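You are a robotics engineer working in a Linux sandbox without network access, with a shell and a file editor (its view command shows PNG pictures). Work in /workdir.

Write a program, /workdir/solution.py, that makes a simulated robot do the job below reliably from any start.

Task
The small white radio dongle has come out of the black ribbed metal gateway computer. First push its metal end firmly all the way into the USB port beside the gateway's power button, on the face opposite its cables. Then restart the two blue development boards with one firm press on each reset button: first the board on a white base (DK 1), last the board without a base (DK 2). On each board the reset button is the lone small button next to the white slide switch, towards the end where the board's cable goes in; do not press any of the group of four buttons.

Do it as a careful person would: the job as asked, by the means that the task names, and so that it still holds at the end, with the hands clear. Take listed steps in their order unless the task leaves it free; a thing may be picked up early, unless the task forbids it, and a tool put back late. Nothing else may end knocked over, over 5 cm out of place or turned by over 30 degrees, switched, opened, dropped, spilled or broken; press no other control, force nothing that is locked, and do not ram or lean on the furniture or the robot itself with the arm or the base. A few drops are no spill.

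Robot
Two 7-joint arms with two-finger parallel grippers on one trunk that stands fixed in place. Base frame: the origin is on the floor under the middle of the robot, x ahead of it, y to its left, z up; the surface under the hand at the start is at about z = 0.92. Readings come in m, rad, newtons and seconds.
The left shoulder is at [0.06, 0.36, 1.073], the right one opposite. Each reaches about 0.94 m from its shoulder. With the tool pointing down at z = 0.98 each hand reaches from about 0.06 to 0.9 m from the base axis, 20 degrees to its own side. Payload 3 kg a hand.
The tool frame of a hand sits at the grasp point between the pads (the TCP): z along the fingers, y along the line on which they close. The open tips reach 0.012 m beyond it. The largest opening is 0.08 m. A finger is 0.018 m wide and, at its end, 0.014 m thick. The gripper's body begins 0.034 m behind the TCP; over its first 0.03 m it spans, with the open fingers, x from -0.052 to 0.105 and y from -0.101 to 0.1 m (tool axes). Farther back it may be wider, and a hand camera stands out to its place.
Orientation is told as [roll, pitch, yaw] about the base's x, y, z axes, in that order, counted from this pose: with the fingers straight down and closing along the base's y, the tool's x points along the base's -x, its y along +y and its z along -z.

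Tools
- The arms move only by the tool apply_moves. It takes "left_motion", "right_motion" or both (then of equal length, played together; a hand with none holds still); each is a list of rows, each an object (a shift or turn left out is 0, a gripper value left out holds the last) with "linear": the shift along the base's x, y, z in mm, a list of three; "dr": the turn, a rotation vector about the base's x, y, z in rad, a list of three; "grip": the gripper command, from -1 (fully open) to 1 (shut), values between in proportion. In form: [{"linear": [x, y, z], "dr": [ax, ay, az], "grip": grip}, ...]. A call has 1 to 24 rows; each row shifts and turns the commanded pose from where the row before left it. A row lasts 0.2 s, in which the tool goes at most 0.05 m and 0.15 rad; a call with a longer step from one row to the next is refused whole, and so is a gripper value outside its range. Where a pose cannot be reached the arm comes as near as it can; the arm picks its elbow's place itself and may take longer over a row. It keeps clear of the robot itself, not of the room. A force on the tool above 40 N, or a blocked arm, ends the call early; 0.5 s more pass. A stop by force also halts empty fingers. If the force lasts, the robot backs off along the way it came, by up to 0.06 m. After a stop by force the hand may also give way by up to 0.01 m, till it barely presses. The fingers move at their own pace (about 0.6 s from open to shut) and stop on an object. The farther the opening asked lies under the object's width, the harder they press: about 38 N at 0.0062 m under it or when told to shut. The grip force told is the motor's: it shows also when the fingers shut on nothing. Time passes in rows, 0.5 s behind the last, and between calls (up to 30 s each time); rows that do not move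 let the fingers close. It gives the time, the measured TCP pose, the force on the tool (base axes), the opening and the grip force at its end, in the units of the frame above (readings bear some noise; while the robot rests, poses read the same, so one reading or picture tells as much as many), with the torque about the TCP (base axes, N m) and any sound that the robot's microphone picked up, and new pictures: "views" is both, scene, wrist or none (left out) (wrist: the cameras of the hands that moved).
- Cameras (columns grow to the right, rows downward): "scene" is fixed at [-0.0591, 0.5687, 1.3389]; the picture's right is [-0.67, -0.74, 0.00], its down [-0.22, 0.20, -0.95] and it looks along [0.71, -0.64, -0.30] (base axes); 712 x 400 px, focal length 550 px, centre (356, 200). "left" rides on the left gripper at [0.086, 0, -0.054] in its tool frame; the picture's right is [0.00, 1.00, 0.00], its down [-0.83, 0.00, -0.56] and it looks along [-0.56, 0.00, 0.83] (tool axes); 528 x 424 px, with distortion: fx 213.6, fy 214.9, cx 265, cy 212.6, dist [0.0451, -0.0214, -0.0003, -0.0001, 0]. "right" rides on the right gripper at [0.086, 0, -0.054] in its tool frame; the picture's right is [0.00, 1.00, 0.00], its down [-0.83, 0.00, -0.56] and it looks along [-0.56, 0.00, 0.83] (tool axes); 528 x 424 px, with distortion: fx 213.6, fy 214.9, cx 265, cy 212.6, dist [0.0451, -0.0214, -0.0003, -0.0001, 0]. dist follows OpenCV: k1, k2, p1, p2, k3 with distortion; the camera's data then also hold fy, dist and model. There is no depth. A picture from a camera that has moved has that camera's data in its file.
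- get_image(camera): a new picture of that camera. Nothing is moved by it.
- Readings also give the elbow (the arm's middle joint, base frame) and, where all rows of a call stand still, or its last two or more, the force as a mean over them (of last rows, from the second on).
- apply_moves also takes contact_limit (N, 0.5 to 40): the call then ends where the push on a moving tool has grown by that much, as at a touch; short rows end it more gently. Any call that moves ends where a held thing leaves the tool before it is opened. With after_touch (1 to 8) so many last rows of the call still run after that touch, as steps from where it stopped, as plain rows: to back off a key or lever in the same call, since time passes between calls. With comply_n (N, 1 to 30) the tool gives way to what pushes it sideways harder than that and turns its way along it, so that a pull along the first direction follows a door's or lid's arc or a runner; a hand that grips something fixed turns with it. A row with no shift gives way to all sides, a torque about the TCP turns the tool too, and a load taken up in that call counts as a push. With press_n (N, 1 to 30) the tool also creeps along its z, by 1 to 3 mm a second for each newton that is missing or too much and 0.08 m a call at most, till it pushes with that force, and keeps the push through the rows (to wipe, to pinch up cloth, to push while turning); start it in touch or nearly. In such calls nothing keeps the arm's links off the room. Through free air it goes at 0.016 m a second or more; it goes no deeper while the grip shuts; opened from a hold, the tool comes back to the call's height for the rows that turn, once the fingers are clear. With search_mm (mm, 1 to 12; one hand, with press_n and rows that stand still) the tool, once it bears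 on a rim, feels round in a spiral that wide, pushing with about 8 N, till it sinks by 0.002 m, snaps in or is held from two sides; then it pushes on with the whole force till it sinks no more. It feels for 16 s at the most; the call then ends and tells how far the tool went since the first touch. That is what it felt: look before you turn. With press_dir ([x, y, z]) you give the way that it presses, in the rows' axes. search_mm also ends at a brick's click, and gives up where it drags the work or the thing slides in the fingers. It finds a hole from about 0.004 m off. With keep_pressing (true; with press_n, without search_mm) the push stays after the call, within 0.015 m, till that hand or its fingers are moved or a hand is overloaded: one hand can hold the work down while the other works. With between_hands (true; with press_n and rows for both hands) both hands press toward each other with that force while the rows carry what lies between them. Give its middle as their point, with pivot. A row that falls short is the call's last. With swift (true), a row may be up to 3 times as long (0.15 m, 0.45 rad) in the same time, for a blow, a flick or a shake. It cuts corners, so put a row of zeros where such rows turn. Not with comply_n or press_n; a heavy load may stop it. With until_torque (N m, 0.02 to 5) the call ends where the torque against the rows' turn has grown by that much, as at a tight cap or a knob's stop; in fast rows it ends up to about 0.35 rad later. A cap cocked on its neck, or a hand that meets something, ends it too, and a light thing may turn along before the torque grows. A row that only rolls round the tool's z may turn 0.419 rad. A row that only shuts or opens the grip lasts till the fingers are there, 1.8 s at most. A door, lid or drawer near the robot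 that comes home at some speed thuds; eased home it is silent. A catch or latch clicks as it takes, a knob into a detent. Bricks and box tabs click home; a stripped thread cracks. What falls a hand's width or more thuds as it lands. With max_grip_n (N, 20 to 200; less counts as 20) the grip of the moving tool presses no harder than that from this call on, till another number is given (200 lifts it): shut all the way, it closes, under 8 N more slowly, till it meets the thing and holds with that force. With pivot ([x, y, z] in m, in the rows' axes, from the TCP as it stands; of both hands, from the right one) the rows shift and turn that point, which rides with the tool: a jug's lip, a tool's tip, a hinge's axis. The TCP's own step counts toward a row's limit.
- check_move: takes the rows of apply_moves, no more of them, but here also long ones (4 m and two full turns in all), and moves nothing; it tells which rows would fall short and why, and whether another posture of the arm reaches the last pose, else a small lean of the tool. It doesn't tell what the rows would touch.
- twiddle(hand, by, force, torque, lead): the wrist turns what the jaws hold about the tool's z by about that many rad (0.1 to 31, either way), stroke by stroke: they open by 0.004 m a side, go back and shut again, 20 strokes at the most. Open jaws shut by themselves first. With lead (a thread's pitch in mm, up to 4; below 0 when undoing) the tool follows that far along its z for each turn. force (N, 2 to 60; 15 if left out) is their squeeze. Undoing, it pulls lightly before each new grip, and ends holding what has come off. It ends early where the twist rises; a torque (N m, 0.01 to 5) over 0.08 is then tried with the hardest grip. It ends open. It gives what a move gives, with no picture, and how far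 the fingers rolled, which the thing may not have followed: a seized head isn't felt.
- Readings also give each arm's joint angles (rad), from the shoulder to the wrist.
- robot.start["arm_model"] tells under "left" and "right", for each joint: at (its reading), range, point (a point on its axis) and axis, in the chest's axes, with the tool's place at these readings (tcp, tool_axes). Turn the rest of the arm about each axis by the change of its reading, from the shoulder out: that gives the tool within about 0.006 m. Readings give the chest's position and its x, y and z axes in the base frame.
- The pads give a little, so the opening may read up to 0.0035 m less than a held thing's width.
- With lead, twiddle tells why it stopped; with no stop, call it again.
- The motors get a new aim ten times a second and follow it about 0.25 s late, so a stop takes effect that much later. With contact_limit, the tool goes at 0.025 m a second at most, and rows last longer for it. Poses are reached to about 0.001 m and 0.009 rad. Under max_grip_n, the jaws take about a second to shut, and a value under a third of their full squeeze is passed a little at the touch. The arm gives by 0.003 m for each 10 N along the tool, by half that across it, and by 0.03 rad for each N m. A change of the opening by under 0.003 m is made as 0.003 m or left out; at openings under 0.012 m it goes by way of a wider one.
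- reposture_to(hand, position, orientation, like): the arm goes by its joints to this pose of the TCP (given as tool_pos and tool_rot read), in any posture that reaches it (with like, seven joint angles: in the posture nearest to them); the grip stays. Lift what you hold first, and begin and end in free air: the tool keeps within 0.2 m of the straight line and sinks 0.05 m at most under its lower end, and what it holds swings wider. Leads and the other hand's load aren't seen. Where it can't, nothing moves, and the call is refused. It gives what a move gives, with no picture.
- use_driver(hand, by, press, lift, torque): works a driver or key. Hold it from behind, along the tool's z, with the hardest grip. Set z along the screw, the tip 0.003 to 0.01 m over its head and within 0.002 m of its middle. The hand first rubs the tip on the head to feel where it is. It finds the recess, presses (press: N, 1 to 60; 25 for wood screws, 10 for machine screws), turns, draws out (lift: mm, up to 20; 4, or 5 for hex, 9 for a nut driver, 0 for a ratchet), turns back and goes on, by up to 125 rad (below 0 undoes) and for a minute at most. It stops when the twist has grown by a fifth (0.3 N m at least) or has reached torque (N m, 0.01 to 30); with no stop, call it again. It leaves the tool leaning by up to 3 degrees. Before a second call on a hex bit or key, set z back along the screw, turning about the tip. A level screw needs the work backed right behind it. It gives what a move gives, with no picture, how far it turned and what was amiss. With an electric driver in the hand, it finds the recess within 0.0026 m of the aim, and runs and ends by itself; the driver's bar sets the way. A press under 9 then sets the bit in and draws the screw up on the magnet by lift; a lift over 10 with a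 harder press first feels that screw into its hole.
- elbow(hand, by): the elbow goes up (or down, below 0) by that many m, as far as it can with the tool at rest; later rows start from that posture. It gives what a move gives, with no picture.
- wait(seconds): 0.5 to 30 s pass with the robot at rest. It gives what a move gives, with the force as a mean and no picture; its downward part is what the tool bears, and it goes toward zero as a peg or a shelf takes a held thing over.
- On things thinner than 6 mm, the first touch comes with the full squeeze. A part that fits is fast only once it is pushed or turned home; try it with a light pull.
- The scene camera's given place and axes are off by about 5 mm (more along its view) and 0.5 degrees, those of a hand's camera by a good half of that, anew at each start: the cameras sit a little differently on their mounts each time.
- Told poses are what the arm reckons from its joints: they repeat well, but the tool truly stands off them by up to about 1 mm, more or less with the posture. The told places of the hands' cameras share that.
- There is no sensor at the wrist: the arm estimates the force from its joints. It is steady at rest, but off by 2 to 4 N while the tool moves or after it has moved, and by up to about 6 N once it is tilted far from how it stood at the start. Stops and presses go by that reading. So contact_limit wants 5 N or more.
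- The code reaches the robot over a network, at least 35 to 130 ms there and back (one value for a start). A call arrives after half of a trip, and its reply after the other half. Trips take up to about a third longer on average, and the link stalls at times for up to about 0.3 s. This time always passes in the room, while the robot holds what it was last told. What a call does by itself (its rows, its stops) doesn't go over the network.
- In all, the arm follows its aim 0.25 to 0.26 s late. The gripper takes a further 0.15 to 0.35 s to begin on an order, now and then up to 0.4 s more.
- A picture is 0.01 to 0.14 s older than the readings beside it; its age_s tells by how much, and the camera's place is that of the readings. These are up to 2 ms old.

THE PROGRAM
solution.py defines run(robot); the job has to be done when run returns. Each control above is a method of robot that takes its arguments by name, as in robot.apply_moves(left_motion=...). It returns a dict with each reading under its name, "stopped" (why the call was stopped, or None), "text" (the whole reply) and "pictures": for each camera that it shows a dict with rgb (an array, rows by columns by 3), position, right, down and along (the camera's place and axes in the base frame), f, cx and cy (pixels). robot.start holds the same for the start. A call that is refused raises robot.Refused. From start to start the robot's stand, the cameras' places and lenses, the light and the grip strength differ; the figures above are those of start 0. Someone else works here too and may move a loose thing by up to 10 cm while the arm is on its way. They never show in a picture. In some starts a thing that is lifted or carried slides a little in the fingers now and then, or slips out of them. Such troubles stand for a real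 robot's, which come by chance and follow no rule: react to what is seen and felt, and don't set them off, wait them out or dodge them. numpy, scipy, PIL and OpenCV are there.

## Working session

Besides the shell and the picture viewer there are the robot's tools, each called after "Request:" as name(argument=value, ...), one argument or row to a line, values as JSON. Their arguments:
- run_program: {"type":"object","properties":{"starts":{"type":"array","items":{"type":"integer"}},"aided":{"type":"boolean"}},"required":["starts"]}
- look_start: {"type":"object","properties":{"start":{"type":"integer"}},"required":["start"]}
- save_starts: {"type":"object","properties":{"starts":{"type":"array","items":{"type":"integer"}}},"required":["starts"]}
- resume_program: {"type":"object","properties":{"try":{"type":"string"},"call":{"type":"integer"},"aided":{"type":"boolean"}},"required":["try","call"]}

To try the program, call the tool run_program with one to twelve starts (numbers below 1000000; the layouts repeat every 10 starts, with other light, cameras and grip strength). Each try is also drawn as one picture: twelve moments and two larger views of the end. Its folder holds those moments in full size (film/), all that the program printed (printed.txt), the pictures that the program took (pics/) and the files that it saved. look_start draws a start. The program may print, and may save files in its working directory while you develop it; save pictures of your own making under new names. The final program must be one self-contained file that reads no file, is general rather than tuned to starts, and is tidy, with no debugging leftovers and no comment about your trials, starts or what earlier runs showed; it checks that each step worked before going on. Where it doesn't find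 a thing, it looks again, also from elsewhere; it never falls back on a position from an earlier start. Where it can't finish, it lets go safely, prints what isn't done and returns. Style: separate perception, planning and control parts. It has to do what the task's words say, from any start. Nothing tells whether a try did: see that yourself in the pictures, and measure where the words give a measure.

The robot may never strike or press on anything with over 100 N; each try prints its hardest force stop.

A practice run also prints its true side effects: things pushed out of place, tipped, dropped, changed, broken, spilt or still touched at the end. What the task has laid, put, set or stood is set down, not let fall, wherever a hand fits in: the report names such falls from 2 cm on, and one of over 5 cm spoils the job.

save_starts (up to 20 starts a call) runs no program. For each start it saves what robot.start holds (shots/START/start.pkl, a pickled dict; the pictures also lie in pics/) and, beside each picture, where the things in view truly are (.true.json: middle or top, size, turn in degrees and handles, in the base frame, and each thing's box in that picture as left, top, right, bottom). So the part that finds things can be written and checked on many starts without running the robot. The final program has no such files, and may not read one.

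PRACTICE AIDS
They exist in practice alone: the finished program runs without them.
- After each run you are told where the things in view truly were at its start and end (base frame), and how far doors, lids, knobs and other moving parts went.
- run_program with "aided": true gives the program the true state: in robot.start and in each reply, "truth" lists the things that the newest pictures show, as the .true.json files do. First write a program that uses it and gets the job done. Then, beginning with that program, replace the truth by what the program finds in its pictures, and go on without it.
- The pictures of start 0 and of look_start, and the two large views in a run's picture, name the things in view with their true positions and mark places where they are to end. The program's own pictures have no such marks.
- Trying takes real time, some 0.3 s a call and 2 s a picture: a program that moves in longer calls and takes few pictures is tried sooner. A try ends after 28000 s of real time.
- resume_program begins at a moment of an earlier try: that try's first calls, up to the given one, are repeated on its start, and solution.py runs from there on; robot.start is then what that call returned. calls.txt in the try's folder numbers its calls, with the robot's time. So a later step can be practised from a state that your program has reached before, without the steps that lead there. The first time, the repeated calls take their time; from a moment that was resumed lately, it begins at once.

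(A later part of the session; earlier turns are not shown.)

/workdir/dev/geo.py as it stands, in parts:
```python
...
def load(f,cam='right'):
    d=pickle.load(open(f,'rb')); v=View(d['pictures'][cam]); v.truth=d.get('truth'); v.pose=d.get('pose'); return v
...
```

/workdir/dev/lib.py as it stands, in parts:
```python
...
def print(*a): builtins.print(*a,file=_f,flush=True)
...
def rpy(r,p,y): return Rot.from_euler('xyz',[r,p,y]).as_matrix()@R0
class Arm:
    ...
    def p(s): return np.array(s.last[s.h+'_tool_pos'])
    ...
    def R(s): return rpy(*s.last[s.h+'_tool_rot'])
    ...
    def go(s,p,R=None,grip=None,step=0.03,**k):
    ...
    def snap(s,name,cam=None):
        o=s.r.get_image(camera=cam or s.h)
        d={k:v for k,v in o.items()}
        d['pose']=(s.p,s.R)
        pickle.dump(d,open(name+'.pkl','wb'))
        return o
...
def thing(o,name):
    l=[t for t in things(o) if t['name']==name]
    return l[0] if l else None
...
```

```bash
cd /workdir; ls; ls runs dev; cat dev/lib.py; echo ------; cat dev/geo.py; echo -----; cat solution.py | tail -60
```

```text
dev
m_left0.png
m_left1.png
m_right0.png
m_right1.png
m_scene0.png
m_scene1.png
pics
runs
shots
solution.py
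start0
v1.png
v2.png
dev:
ba.py
corr0.npy
corr1.npy
corr2.npy
geo.py
kin.py
lib.py
mont.py
o1.py

runs:
002_start0
003_start0
003_start1
003_start2
004_start3
005_start0
005_start1
006_start0
007_start0
008_start0
import numpy as np, pickle, time
from scipy.spatial.transform import Rotation as Rot
import builtins
_f=open('log.txt','w')
def print(*a): builtins.print(*a,file=_f,flush=True)
R0=np.diag([-1.,1.,-1.])
def rpy(r,p,y): return Rot.from_euler('xyz',[r,p,y]).as_matrix()@R0
class Arm:
    def __init__(s,robot,hand):
        s.r=robot; s.h=hand; s.last=robot.start; s.n=0; s.log=[]; s.cp=s.p; s.cR=s.R
    @property
    def p(s): return np.array(s.last[s.h+'_tool_pos'])
    @property
    def R(s): return rpy(*s.last[s.h+'_tool_rot'])
    def call(s,rows,**k):
        s.last=s.r.apply_moves(**{s.h+'_motion':rows},**k)
        l=s.last
        if l['stopped'] or 'press_n' in k or 'comply_n' in k: s.cp=s.p; s.cR=s.R if 'measured' in (l['stopped'] or '') else s.cR
        else:
            for r in rows:
                s.cp=s.cp+np.array(r.get('linear',[0,0,0]))/1000; s.cR=Rot.from_rotvec(r.get('dr',[0,0,0])).as_matrix()@s.cR
        print('t',l['time_s'],'p',l[s.h+'_tool_pos'],'rot',l[s.h+'_tool_rot'],'F',l[s.h+'_ft_force'],'T',l[s.h+'_ft_torque'],'w',l[s.h+'_gripper_width'],l[s.h+'_grip_force'],'stop',(l['stopped'] or '')[:60])
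        extra(l)
        return s.last
    def go(s,p,R=None,grip=None,step=0.03,**k):
        R=s.cR if R is None else R
        d=np.array(p)-s.cp; rv=Rot.from_matrix(R@s.cR.T).as_rotvec()
        n=max(1,int(np.ceil(max(np.linalg.norm(d)/step,np.linalg.norm(rv)/0.12))))
        row={'linear':list(d/n*1000),'dr':list(rv/n)}
        if grip is not None: row['grip']=grip
        while n>0:
            s.call([row]*min(n,24),**k); n-=24
            if s.last['stopped']: break
        return s.last
    def grip(s,g,**k): return s.call([{'grip':g}],**k)
    def snap(s,name,cam=None):
        o=s.r.get_image(camera=cam or s.h)
        d={k:v for k,v in o.items()}
        d['pose']=(s.p,s.R)
        pickle.dump(d,open(name+'.pkl','wb'))
        return o
def things(o):
    t=o.get('truth',[]); return t['things'] if isinstance(t,dict) else t
def thing(o,name):
    l=[t for t in things(o) if t['name']==name]
    return l[0] if l else None
def show(o,*names):
    for t in things(o):
        if any(n in t['name'] for n in names): print('   TRUE',t['name'],t['centre'],t.get('yaw'),t.get('tilt'),t.get('now'))
def extra(o):
    e=[l for l in o['text'].split('\n') if not l.startswith(('left','right_','chest','time_s','right joints'))]
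    if e: print('   EXTRA',e)

def fetch(robot,a,back=0.003):
    o=np.array(thing(robot.start,'radio dongle')['centre'])-[0.431,0.05,0.924]; o[2]=0
    a.go(o+[0.47,-0.05,1.2],rpy(0,0,0))
    a.go(o+[0.428,0.05,0.98],rpy(0,0,0),grip=0)
    d=thing(a.snap('c0'),'radio dongle')
    c=np.array(d['centre'])
    if np.linalg.norm(c-o-[0.431,0.05,0.924])>0.005: print('moved',d); return None,None
    a.go([c[0]-back,c[1],0.933],rpy(0,0,0))
    a.grip(1)
    g=a.p
    a.go(g+[0,0,0.03])
    port=o+[0.711,0.044,0.9445]
    home=port-np.array([0.019+back,0,0.9245-g[2]])
    return o,home
------
import numpy as np, cv2, pickle, glob
from scipy.spatial.transform import Rotation as Rot
from scipy.optimize import least_squares
class View:
    def __init__(s,pic,corr=None):
        s.pic=pic; s.rgb=pic['rgb']
        s.c0=np.array(pic['position'],float)
        M=np.array([pic['right'],pic['down'],pic['along']],float).T
        u,_,vt=np.linalg.svd(M); s.R0=u@vt
        s.f=np.array([pic['f'],pic.get('fy',pic['f'])]); s.pp=np.array([pic['cx'],pic['cy']]); s.d=np.array(pic.get('dist',[0]*5),float)
        s.set(np.zeros(6) if corr is None else corr)
    def set(s,x):
        s.c=s.c0+s.R0@x[:3]; s.R=s.R0@Rot.from_rotvec(x[3:6]).as_matrix()
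    def proj(s,P):
        q=(np.asarray(P,float)-s.c)@s.R
        x=q[...,0]/q[...,2]; y=q[...,1]/q[...,2]
        k1,k2,p1,p2,k3=s.d; r2=x*x+y*y; r2c=np.minimum(r2,3.0); g=1+k1*r2c+k2*r2c**2+k3*r2c**3
        xd=x*g+2*p1*x*y+p2*(r2+2*x*x); yd=y*g+p1*(r2+2*y*y)+2*p2*x*y
        uv=np.stack([xd,yd],-1)*s.f+s.pp
        uv[q[...,2]<=1e-3]=-1e4
        return uv
    def ray(s,uv):
        uv=np.asarray(uv,float); K=np.array([[s.f[0],0,s.pp[0]],[0,s.f[1],s.pp[1]],[0,0,1]])
        n=cv2.undistortPointsIter(uv.reshape(-1,1,2),K,s.d,None,None,(3,30,1e-9)).reshape(uv.shape)
        d=np.concatenate([n,np.ones(n.shape[:-1]+(1,))],-1)@s.R.T
        return d/np.linalg.norm(d,axis=-1,keepdims=True)
    def onz(s,uv,z):
        d=s.ray(uv); return s.c+d*((z-s.c[2])/d[...,2:3])
    def ortho(s,o,ex,ey,w,h,res):
        j,i=np.meshgrid(np.arange(w),np.arange(h))
        P=np.asarray(o)+res*(j[...,None]*np.asarray(ex)+i[...,None]*np.asarray(ey))
        uv=s.proj(P).astype(np.float32)
        return cv2.remap(s.rgb,uv[...,0],uv[...,1],cv2.INTER_CUBIC),uv
def load(f,cam='right'):
    d=pickle.load(open(f,'rb')); v=View(d['pictures'][cam]); v.truth=d.get('truth'); v.pose=d.get('pose'); return v
def tri(views,uvs):
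    A=np.zeros((3,3));b=np.zeros(3)
    for v,uv in zip(views,uvs):
        d=v.ray(uv); M=np.eye(3)-np.outer(d,d); A+=M;b+=M@v.c
    return np.linalg.solve(A,b)
OFF={0:(0,0),1:(-.1,-.1),2:(-.05,-.1),3:(-.05,-.05)}
def off(start):
    return np.array(list(OFF[start%10%4])+[0])
-----
    def go(s,p,R=None,grip=None,step=0.03,**k):
        R=s.cR if R is None else R
        d=np.array(p)-s.cp; rv=Rot.from_matrix(R@s.cR.T).as_rotvec()
        n=max(1,int(np.ceil(max(np.linalg.norm(d)/step,np.linalg.norm(rv)/0.12))))
        row={'linear':list(d/n*1000),'dr':list(rv/n)}
        if grip is not None: row['grip']=grip
        while n>0:
            s.call([row]*min(n,24),**k); n-=24
            if s.last['stopped']: break
        return s.last
    def grip(s,g,**k): return s.call([{'grip':g}],**k)
    def snap(s,name,cam=None):
        o=s.r.get_image(camera=cam or s.h)
        d={k:v for k,v in o.items()}
        d['pose']=(s.p,s.R)
        pickle.dump(d,open(name+'.pkl','wb'))
        return o
def things(o):
    t=o.get('truth',[]); return t['things'] if isinstance(t,dict) else t
def thing(o,name):
    l=[t for t in things(o) if t['name']==name]
    return l[0] if l else None
def show(o,*names):
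    for t in things(o):
        if any(n in t['name'] for n in names): print('   TRUE',t['name'],t['centre'],t.get('yaw'),t.get('tilt'),t.get('now'))
def extra(o):
    e=[l for l in o['text'].split('\n') if not l.startswith(('left','right_','chest','time_s','right joints'))]
    if e: print('   EXTRA',e)

def fetch(robot,a,back=0.003):
    o=np.array(thing(robot.start,'radio dongle')['centre'])-[0.431,0.05,0.924]; o[2]=0
    a.go(o+[0.47,-0.05,1.2],rpy(0,0,0))
    a.go(o+[0.428,0.05,0.98],rpy(0,0,0),grip=0)
    d=thing(a.snap('c0'),'radio dongle')
    c=np.array(d['centre'])
    if np.linalg.norm(c-o-[0.431,0.05,0.924])>0.005: print('moved',d); return None,None
    a.go([c[0]-back,c[1],0.933],rpy(0,0,0))
    a.grip(1)
    g=a.p
    a.go(g+[0,0,0.03])
    port=o+[0.711,0.044,0.9445]
    home=port-np.array([0.019+back,0,0.9245-g[2]])
    return o,home
def run(robot):
    a=Arm(robot,'right')
    o,home=fetch(robot,a,-0.004)
    if o is None: return
    home[2]+=0.0005
    a.go(home+[-0.02,0,0.01])
    if a.last['right_gripper_width']<0.01: return
    a.go(home+[-0.010,0,0.0]); show(a.snap('c5'),'dongle','gateway computer')
    a.go(a.cp+[0.02,0,0],contact_limit=5,step=0.002)
    a.call([{'linear':[2,0,0]},{},{}])
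    for v in range(12):
        a.call([{'linear':[0.7,0,-1.4]},{},{}]); show(robot.get_image(camera='right'),'dongle','gateway computer')
        if 'sound' in a.last['text'] or 'heard' in a.last['text'] or a.last['stopped'] or np.linalg.norm(a.last['right_ft_force'])>35: break
    a.snap('c7')
    a.go(a.p+[0,0,0.001])
    a.call([{'linear':[-2,0,0]}]*3+[{},{}]); show(robot.get_image(camera='right'),'dongle','gateway computer')
    a.grip(0.3); show(a.snap('c8'),'dongle','gateway c')
```

```bash
cd /workdir; cat dev/ba.py; echo ------; cat dev/mont.py; echo -----; cat dev/kin.py; echo ----; cat dev/o1.py
```

```text
import sys; sys.path.insert(0,'dev')
from geo import *
np.set_printoptions(precision=3,suppress=True,linewidth=150)
def tracks(V,o,ref=0):
    res=0.0005; O=o+[0.48,-0.08,0.925]; ims=[]
    for v in V:
        im,uv=v.ortho(O,[0,1,0],[1,0,0],380,360,res)
        ok=(uv[...,0]>4)&(uv[...,0]<523)&(uv[...,1]>4)&(uv[...,1]<272)
        g=im[...,0].astype(np.float32); g=cv2.GaussianBlur(g,(0,0),0.8)-cv2.GaussianBlur(g,(0,0),5)
        ims.append((g,ok,uv,im))
    g0,ok0,uv0,im0=ims[ref]
    blue=cv2.blur(((im0[...,2].astype(int)-im0[...,0])>30).astype(np.float32),(15,15))>0.5
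    pts=cv2.goodFeaturesToTrack(g0,300,0.03,8,mask=(blue&ok0).astype(np.uint8)).reshape(-1,2).astype(int)
    r=8;S=22;obs=[]
    for k,(x,y) in enumerate(pts):
        if min(x,y)<r+S or x>=380-r-S or y>=360-r-S: continue
        T=g0[y-r:y+r+1,x-r:x+r+1]
        for i,(g,ok,uv,_) in enumerate(ims):
            m=cv2.matchTemplate(g[y-r-S:y+r+S+1,x-r-S:x+r+S+1],T,cv2.TM_CCOEFF_NORMED)
            _,mx,_,(a,b)=cv2.minMaxLoc(m)
            if mx<0.8 or a in(0,2*S) or b in (0,2*S): continue
            if not ok[y+b-S-r:y+b-S+r+1,x+a-S-r:x+a-S+r+1].all(): continue
            sp=lambda l,c,rr:(l-rr)/(2*(l-2*c+rr))
            xx=x+a-S+sp(*m[b,a-1:a+2]); yy=y+b-S+sp(*m[b-1:b+2,a])
            obs.append((k,i,*V[i].proj(O+res*np.array([yy,xx,0]))))
    return np.array(obs)
def ba(V,obs,intr=False,perview=0,verbose=True):
    cnt=np.bincount(obs[:,0].astype(int)); obs=obs[cnt[obs[:,0].astype(int)]>=min(3,len(V))]
    ks,ki=np.unique(obs[:,0].astype(int),return_inverse=True); vi=obs[:,1].astype(int); uv=obs[:,2:]
    f0=V[0].f.copy();pp0=V[0].pp.copy();d0=V[0].d.copy();w=np.ones(len(obs))
    def res(x,ret=False):
        D=np.zeros((len(obs),3));C=D.copy()
        for i,v in enumerate(V):
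            xx=x[:6]*1e-3
            if perview: xx=xx+x[11+6*i:17+6*i]*1e-3
            v.set(xx)
            if intr: v.f=f0*(1+x[6]*1e-3); v.pp=pp0+x[7:9]; v.d=d0+[x[9]*1e-3,x[10]*1e-3,0,0,0]
            m=vi==i
            if m.any(): D[m]=v.ray(uv[m]);C[m]=v.c
        M=(np.eye(3)-D[:,:,None]*D[:,None,:])
        A=np.zeros((len(ks),3,3));b=np.zeros((len(ks),3))
        np.add.at(A,ki,M*w[:,None,None]);np.add.at(b,ki,(M@C[...,None])[...,0]*w[:,None])
        P=np.linalg.solve(A+1e-9*np.eye(3),b[...,None])[...,0]
        e=np.zeros((len(obs),2))
        for i,v in enumerate(V):
            m=vi==i
            if m.any(): e[m]=v.proj(P[ki[m]])-uv[m]
        if ret: return e,P
        return np.r_[(e*np.sqrt(w)[:,None]).ravel()/0.3,x[:3]/3,x[3:6]/5,x[6:11]/10,x[11:]/(perview or 1)]
    x=np.zeros(11+(6*len(V) if perview else 0))
    for it in range(5):
        x=least_squares(res,x,max_nfev=4,diff_step=None).x
        e,P=res(x,True); n=np.linalg.norm(e,axis=1); s=max(np.median(n),0.1); w=1/(1+(n/(2*s))**2)**2
    if verbose: print('n',len(obs),'med',round(np.median(n),3),'x',x[:11])
    if perview and verbose: print(x[11:].reshape(-1,6).std(0))
    res(x)
    return x,P
if __name__=='__main__':
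  for st in (0,1,2):
    fs=sorted(glob.glob(f'runs/003_start{st}/b*.pkl'))
    for name,idx,kw in [('all',[1,0,2,3,4,5,6,7,8,9,10,11,12,17],{}),('intr',[1,0,2,3,4,5,6,7,8,9,10,11,12,17],dict(intr=True)),('pv',[1,0,2,3,4,5,6,7,8,9,10,11,12,17],dict(perview=0.2,intr=True)),('few',[1,2,3,5,11],{}),('few2',[1,0,4,12,10],{})]:
        V=[load(fs[i]) for i in idx]
        obs=tracks(V,off(st))
        print(st,name,end=' '); x,P=ba(V,obs,**kw)
        z=P[:,2]; y=P[:,1]-off(st)[1]; print('   z',np.median(z[y<0.008]).round(5),np.median(z[y>0.012]).round(5))
        if name=='all': np.save(f'dev/corr{st}.npy',x[:6]*1e-3)
------
import sys,pickle,cv2,numpy as np
out=sys.argv[1]; sc=float(sys.argv[2]); nc=int(sys.argv[3])
ims=[]
for f in sys.argv[4:]:
    if f.endswith('.pkl'):
        d=pickle.load(open(f,'rb')); im=list(d['pictures'].values())[0]['rgb'][...,::-1]
    else: im=cv2.imread(f)
    im=cv2.resize(np.ascontiguousarray(im),None,fx=sc,fy=sc,interpolation=cv2.INTER_CUBIC if sc>1 else cv2.INTER_AREA)
    cv2.putText(im,'/'.join(f.split('/')[1:])[-40:],(5,18),0,0.55,(0,255,255),1)
    ims.append(im)
H=max(i.shape[0] for i in ims);W=max(i.shape[1] for i in ims)
ims=[cv2.copyMakeBorder(i,0,H-i.shape[0],0,W-i.shape[1],0) for i in ims]
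while len(ims)%nc: ims.append(ims[0]*0)
cv2.imwrite(out,np.vstack([np.hstack(ims[r:r+nc]) for r in range(0,len(ims),nc)]))
-----
import numpy as np, pickle
from scipy.spatial.transform import Rotation as Rot
from scipy.optimize import least_squares
S=pickle.load(open('shots/0/start.pkl','rb')); CH=np.array([0,0,1.073])
R0=np.diag([-1.,1.,-1.])
def fk(h,q):
    m=S['arm_model'][h]; R=np.eye(3); t=np.zeros(3); P=[];A=[]
    for i in range(7):
        p=np.array(m['point'][i]); a=np.array(m['axis'][i]); a=a/np.linalg.norm(a)
        P.append(R@p+t+CH);A.append(R@a)
        Ri=Rot.from_rotvec(a*(q[i]-m['at'][i])).as_matrix()
        t=R@(p-Ri@p)+t; R=R@Ri
    return np.array(P),np.array(A),R@np.array(m['tcp'])+t+CH,R@np.array(m['tool_axes']).T
def spheres(h,q):
    P,A,p,R=fk(h,q); w=P[4]; f=A[4]*np.sign(A[4]@(w-P[3])); l=A[5]; s=[]
    for d in np.linspace(0.2,0.38,5): s.append((w-f*d,0.055))
    for d in np.linspace(0.03,0.18,6): s.append((w-f*d+l*0.08,0.035))
    for d in (0,0.04,0.08): s.append((w+l*d,0.046))
    for d in np.linspace(0.1,0.22,5): s.append((p-R[:,2]*d,0.046))
    s.append(((w+P[6]-R[:,2]*0.107)/2,0.046))
    for y in np.linspace(-0.075,0.075,7):
        for z in (0.06,0.08): s.append((p+R@[0,y,-z],0.027))
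    s.append((p+R@[0.088,0,-0.056],0.02)); s.append((p+R@[-0.035,0,-0.065],0.02))
    return np.array([a for a,_ in s]),np.array([b for _,b in s])
def room(C,r,o):
    d=9
    for x in (0.592,0.643):
        for y in (0.166,0.218,0.27,0.321):
            n=np.c_[np.full(len(C),x+o[0]),np.full(len(C),y+o[1]),np.clip(C[:,2],0.96,1.14)]
            d=min(d,(np.linalg.norm(C-n,axis=1)-r-0.006).min())
    for s in np.linspace(0,1,8):
        n=np.c_[np.full(len(C),0.682+0.105*s+o[0]),np.minimum(C[:,1],-0.235+o[1]),np.full(len(C),0.951+0.24*s)]
        d=min(d,(np.linalg.norm(C-n,axis=1)-r-0.006).min())
    return min(d,(C[:,2]-r-0.94).min())
if __name__=='__main__':
  from scipy.optimize import minimize
  rng=np.random.default_rng(0)
  for name,o in (('far',np.array([0,0,0])),('near',np.array([-.1,-.1,0]))):
    for ins,hold in (('right','left'),('left','right')):
        def parts(x):
            qi,qh=x[:7],x[7:14]
            Ci,ri=spheres(ins,qi);Ch,rh=spheres(hold,qh)
            return np.array([room(Ci,ri,o),room(Ch,rh,o),(np.linalg.norm(Ci[:,None]-Ch[None],axis=2)-ri[:,None]-rh[None]).min()])
        def eq(x):
            _,_,p,R=fk(ins,x[:7]); _,_,ph,Rh=fk(hold,x[7:14]); tip=ph+Rh[:,2]*0.012
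            return np.r_[p-o-[0.695,0.044,0.953],R[0,1],R[2,1],tip[2]-0.967]
        def ineq(x):
            _,_,p,R=fk(ins,x[:7]); _,_,ph,Rh=fk(hold,x[7:14]); tip=ph+Rh[:,2]*0.012-o
            return np.r_[parts(x)-x[14],tip[0]-0.725,0.82-tip[0],tip[1]+0.055,0.09-tip[1],-Rh[2,2]-0.6,-R[2,2]-0.8]
        best=(-9,)
        for k in range(8):
            x0=np.r_[np.array(S['arm_model'][ins]['at'])+[.3,.6,.2,-.6,0,0,.5]+rng.normal(0,.2,7),np.array(S['arm_model'][hold]['at'])+[.3,.8,.1,-.9,0,0,0]+rng.normal(0,[.2]*6+[1.],7),-0.05]
            b=[tuple(r) for r in S['arm_model'][ins]['range']+S['arm_model'][hold]['range']]; b[3]=(0.5,3);b[10]=(0.5,3)
            r=minimize(lambda x:-x[14],x0,method='SLSQP',bounds=b+[(-1,1)],constraints=[{'type':'eq','fun':eq},{'type':'ineq','fun':ineq}],options={'maxiter':60})
            if np.abs(eq(r.x)).max()<2e-3 and ineq(r.x)[3:].min()>-2e-3 and parts(r.x).min()>best[0]: best=(parts(r.x).min(),r.x)
        print(name,'inserting',ins,'best clearance mm',round(best[0]*1000,1))
        if len(best)>1:
            x=best[1]
            for h,q in ((ins,x[:7]),(hold,x[7:14])):
                P,A,p,R=fk(h,q); print('   ',h,p.round(3),Rot.from_matrix(R@R0.T).as_euler('xyz').round(2),'elbow',P[3].round(2),q.round(2))
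----
import sys; sys.path.insert(0,'dev')
from geo import *
def grid(im,o1,o2,res,step=0.005):
    im=np.ascontiguousarray(im); h,w=im.shape[:2]
    for j in range(w):
        v=o1[0]+o1[1]*j*res
        if abs(v/step-round(v/step))<res/step/2+1e-9:
            cv2.line(im,(j,0),(j,8),(255,255,0),1); cv2.line(im,(j,h-8),(j,h),(255,255,0),1)
            if round(v/step)%2==0: cv2.putText(im,'%d'%round(v*1000),(j-10,20),0,0.35,(255,255,0),1)
    for i in range(h):
        v=o2[0]+o2[1]*i*res
        if abs(v/step-round(v/step))<res/step/2+1e-9:
            cv2.line(im,(0,i),(8,i),(255,255,0),1); cv2.line(im,(w-8,i),(w,i),(255,255,0),1)
            if round(v/step)%2==0: cv2.putText(im,'%d'%round(v*1000),(10,i+4),0,0.35,(255,255,0),1)
    return im
def gam(im,g=0.5): return (255*(im/255.)**g).astype(np.uint8)
if __name__=='__main__':
    fs=sorted(glob.glob('runs/003_start0/b*.pkl')); c=np.array([0.345,-2.085,-4.207,3.975,1.78,5.658])*1e-3
    V=[load(f) for f in fs]; [v.set(c) for v in V]
    r=0.00015
    rows=[]
    for z in (0.9268,):
        rows.append(np.hstack([grid(V[i].ortho([0.40,0.02,z],[0,1,0],[1,0,0],400,450,r)[0],(0.02,1),(0.40,1),r) for i in (2,18,19,20,21)]))
    r=0.00018
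    rows.append(np.hstack([grid(gam(V[i].ortho([0.711,0.1,0.975],[0,-1,0],[0,0,-1],666,330,r)[0]),(0.1,-1),(0.975,-1),r) for i in (13,14,15)]+[np.zeros((330,2,3),np.uint8)]))
    rows.append(np.hstack([grid(gam(V[i].ortho([0.711,0.1,0.975],[0,-1,0],[0,0,-1],666,330,r)[0]),(0.1,-1),(0.975,-1),r) for i in (16,4,9)]+[np.zeros((330,2,3),np.uint8)]))
    r=0.00015
    rows.append(np.hstack([grid(V[i].ortho([0.51,0.045,z],[1,0,0],[0,1,0],666,330,r)[0],(0.51,1),(0.045,1),r) for i,z in ((3,0.934),(6,0.934),(17,0.934))]+[np.zeros((330,2,3),np.uint8)]))
    rows.append(np.hstack([grid(V[i].ortho([0.51,-0.025,z],[1,0,0],[0,1,0],666,330,r)[0],(0.51,1),(-0.025,1),r) for i,z in ((3,0.927),(6,0.927),(7,0.927))]+[np.zeros((330,2,3),np.uint8)]))
    cv2.imwrite('v1.png',np.vstack(rows)[...,::-1])
```

View /workdir/start0/pics/000_scene.png

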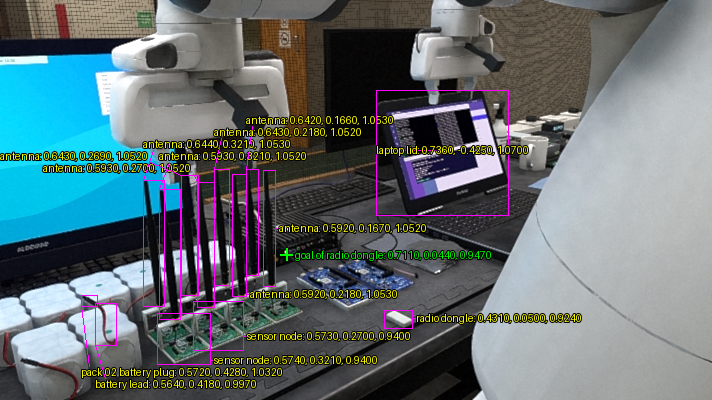

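```bash
cd /workdir; python3 dev/mont.py v1.png 0.9 4 runs/003_start0/b0[0-9].pkl runs/003_start0/b1[0-1].pkl; python3 dev/mont.py v2.png 0.9 4 runs/003_start0/b1[2-9].pkl runs/003_start0/b2*.pkl; python3 - <<'E'
import pickle,glob,numpy as np
from scipy.spatial.transform import Rotation as Rot
for f in sorted(glob.glob('runs/003_start0/b*.pkl')):
    d=pickle.load(open(f,'rb')); p,R=d['pose']; print(f[-7:],p.round(3),Rot.from_matrix(R@np.diag([-1,1,-1])).as_euler('xyz').round(2))
E
```

```text
b00.pkl [ 0.56  -0.02   1.101] [-0. -0.  0.]
b01.pkl [0.6   0.    1.019] [0. 0. 0.]
b02.pkl [0.559 0.03  1.   ] [-0.   0.3 -0. ]
b03.pkl [0.621 0.02  1.   ] [ 0.   -0.25 -0.  ]
b04.pkl [0.6  0.03 1.  ] [ 0.   -0.    0.61]
b05.pkl [0.56 0.05 1.  ] [ 0.   -0.    1.57]
b06.pkl [0.56 0.06 0.97] [ 0.   -0.    1.56]
b07.pkl [0.56  0.    0.969] [-0.01  0.    1.57]
b08.pkl [0.66 0.04 1.  ] [0.01 0.   1.2 ]
b09.pkl [0.68 0.04 0.99] [0.  0.  0.7]
b10.pkl [ 0.6   -0.041  1.02 ] [-0. -0.  0.]
b11.pkl [ 0.6  -0.04  1.  ] [-0.   0.  -0.6]
b12.pkl [ 0.6   -0.001  1.   ] [ 0.3 -0.   0. ]
b13.pkl [0.66 0.04 0.97] [-0. -0.  0.]
b14.pkl [0.68  0.041 0.959] [0. 0. 0.]
b15.pkl [0.66  0.019 0.96 ] [ 0.   -0.3  -0.01]
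b16.pkl [0.661 0.04  0.96 ] [ 0.  -0.5  0. ]
b17.pkl [0.598 0.03  1.   ] [0.01 0.   0.01]
b18.pkl [0.47 0.05 1.  ] [-0. -0.  0.]
b19.pkl [0.47 0.05 0.96] [ 0.    0.01 -0.01]
b20.pkl [0.43  0.071 0.96 ] [-0.    0.01  1.57]
b21.pkl [0.43 0.07 0.95] [ 0.  -0.   2.4]
b22.pkl [0.429 0.05  0.96 ] [-0.  -0.   0.7]
```

View /workdir/v1.png

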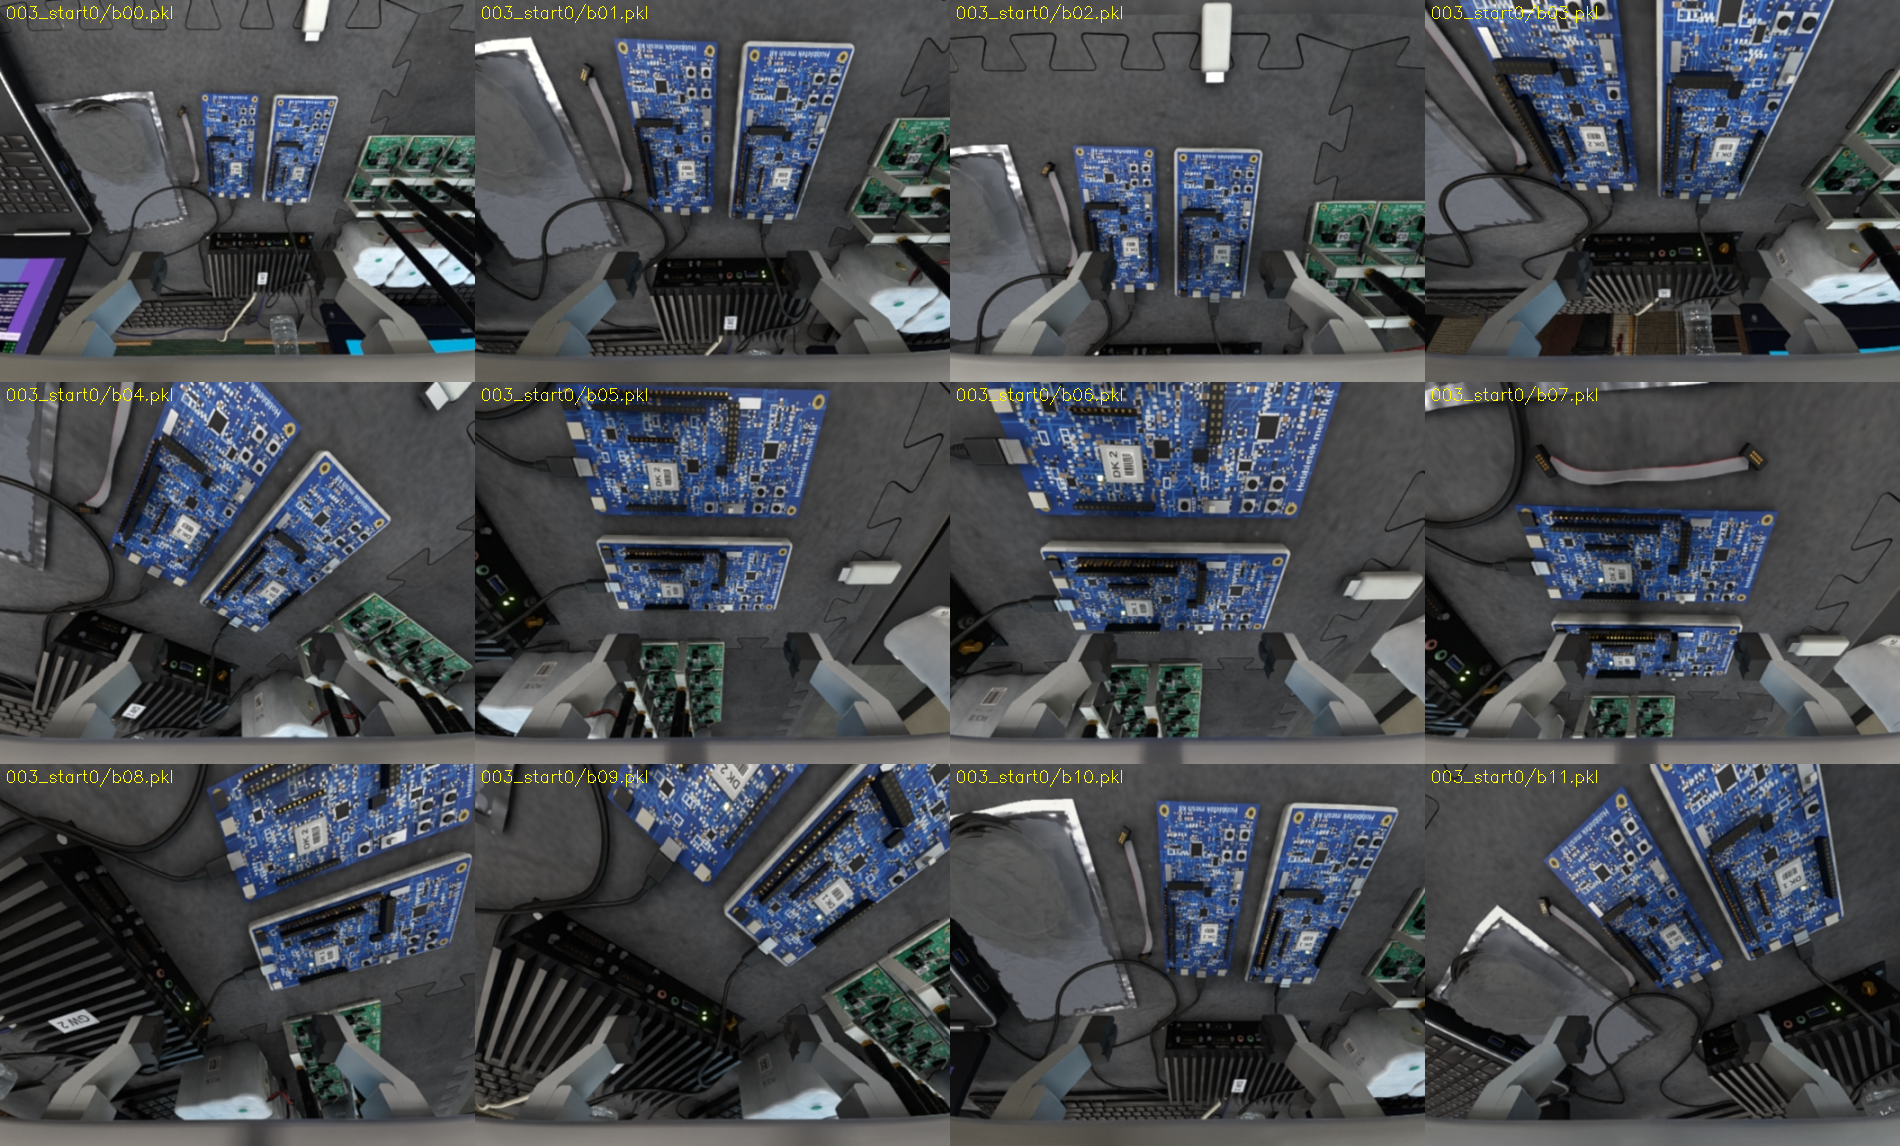

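View /workdir/v2.png

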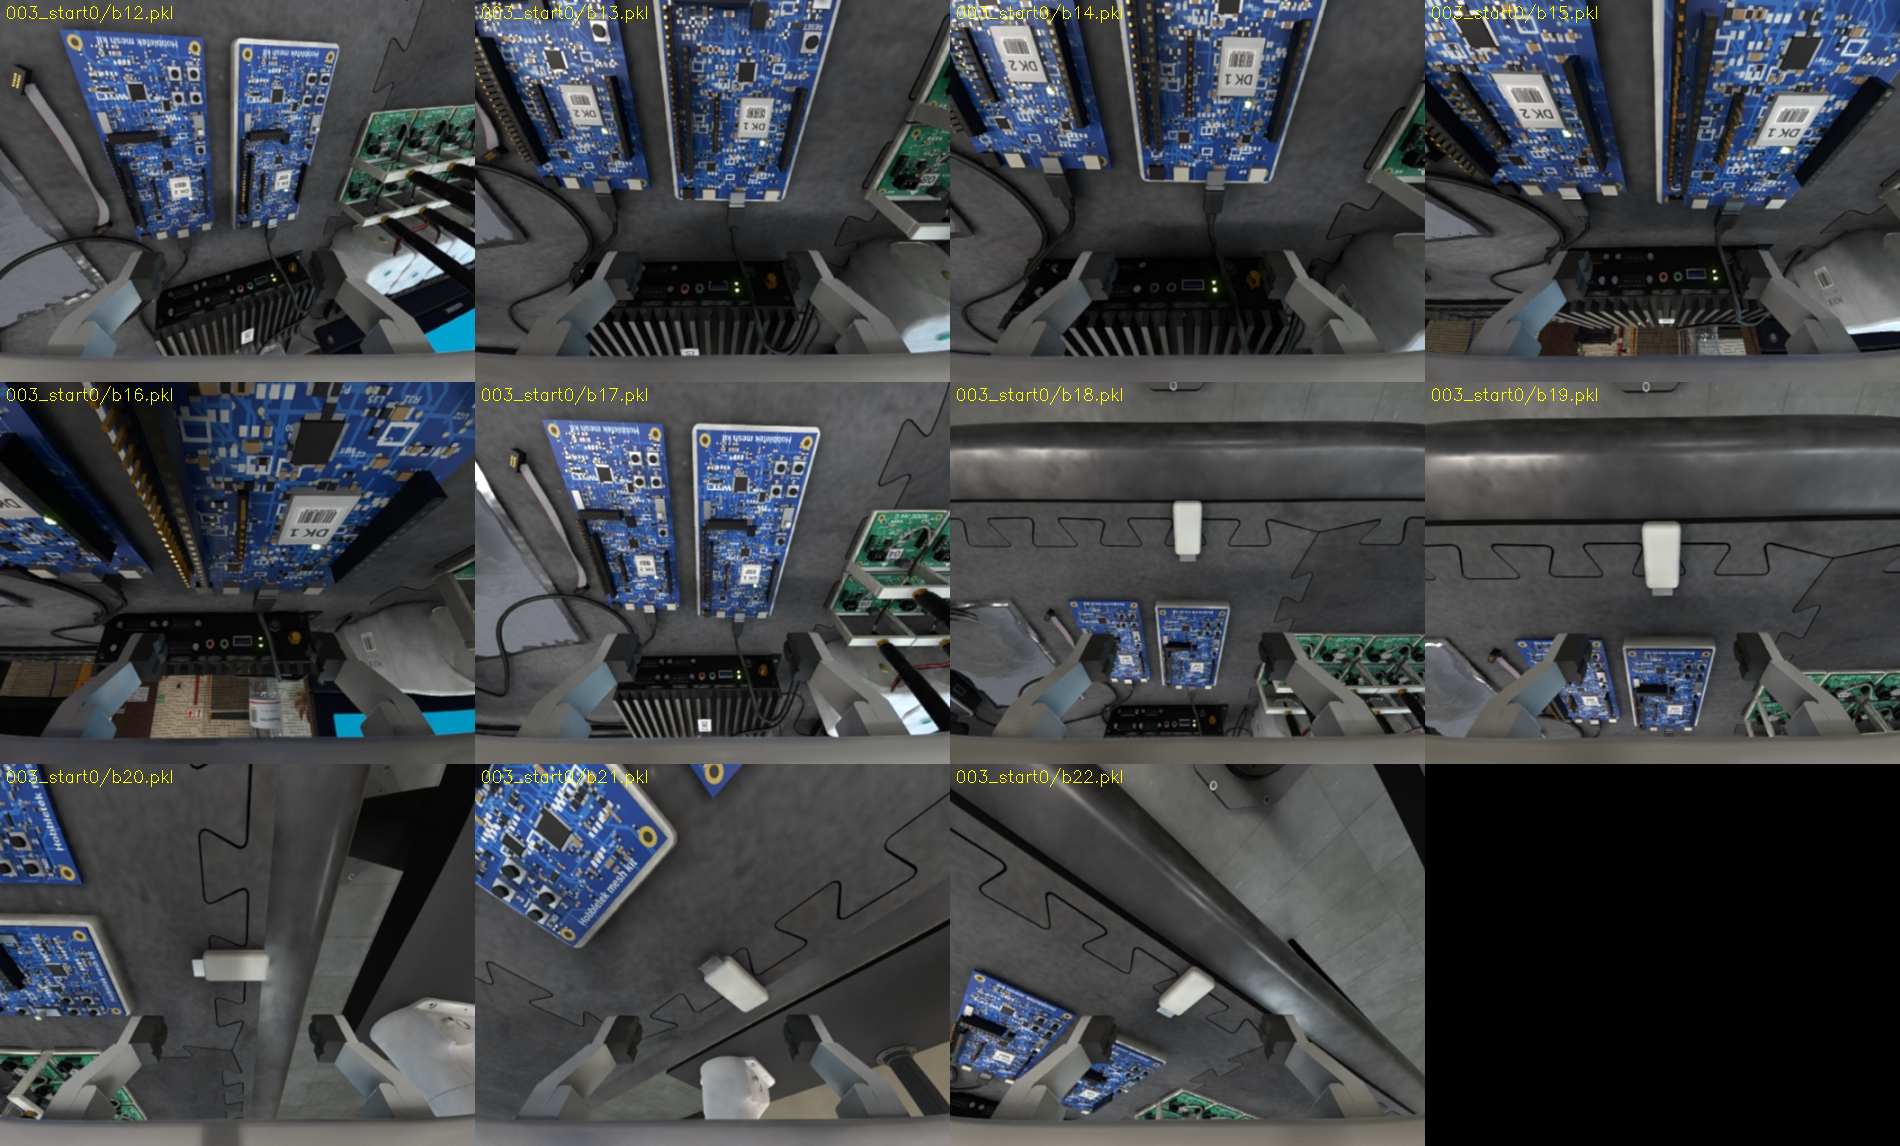

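```bash
cd /workdir; cat dev/lib.py > solution.py; cat >> solution.py <<'E'
def lean(rx,ry,yaw): return Rot.from_rotvec([rx,ry,0]).as_matrix()@rpy(0,0,yaw)
def run(robot):
    a=Arm(robot,'right'); b=Arm(robot,'left')
    o=np.array(thing(robot.start,'radio dongle')['centre'])-[0.431,0.05,0.924]; o[2]=0
    a.go(o+[0.55,-0.03,1.1],rpy(0,0,0))
    b.go([b.cp[0],b.cp[1],1.25],rpy(0,0,-1.4),grip=1)
    b.go(o+[0.78,0.1,1.22],rpy(0,0,-2.9))
    print(b.last['text'])
    b.snap('l0'); b.snap('s0','scene')
    res=[]
    for rp in (0,-0.1,-0.2,-0.3):
      for lx in (0.80,0.82):
        for ly in (0.044,0.07):
          for ry in (0,0.2):
            for rx in (0,-0.2,-0.4):
                R=lean(rx,ry,-2.95); tip=o+[lx,ly,0.967]; p=tip-0.012*R[:,2]
                L=[{'linear':list((p-b.cp)*1000),'dr':list(Rot.from_matrix(R@b.cR.T).as_rotvec())},{}]
                Rr=[{},{'linear':list((o+[0.695,0.044,0.953]-a.cp)*1000),'dr':[0,rp,0]}]
                try: t=robot.check_move(left_motion=L,right_motion=Rr)['text']
                except robot.Refused as e: t='REF '+str(e)
                print('CHK',rp,lx,ly,ry,rx,'|',t.replace('\n',' ')[:300])
E
```

```text
(no output)
```

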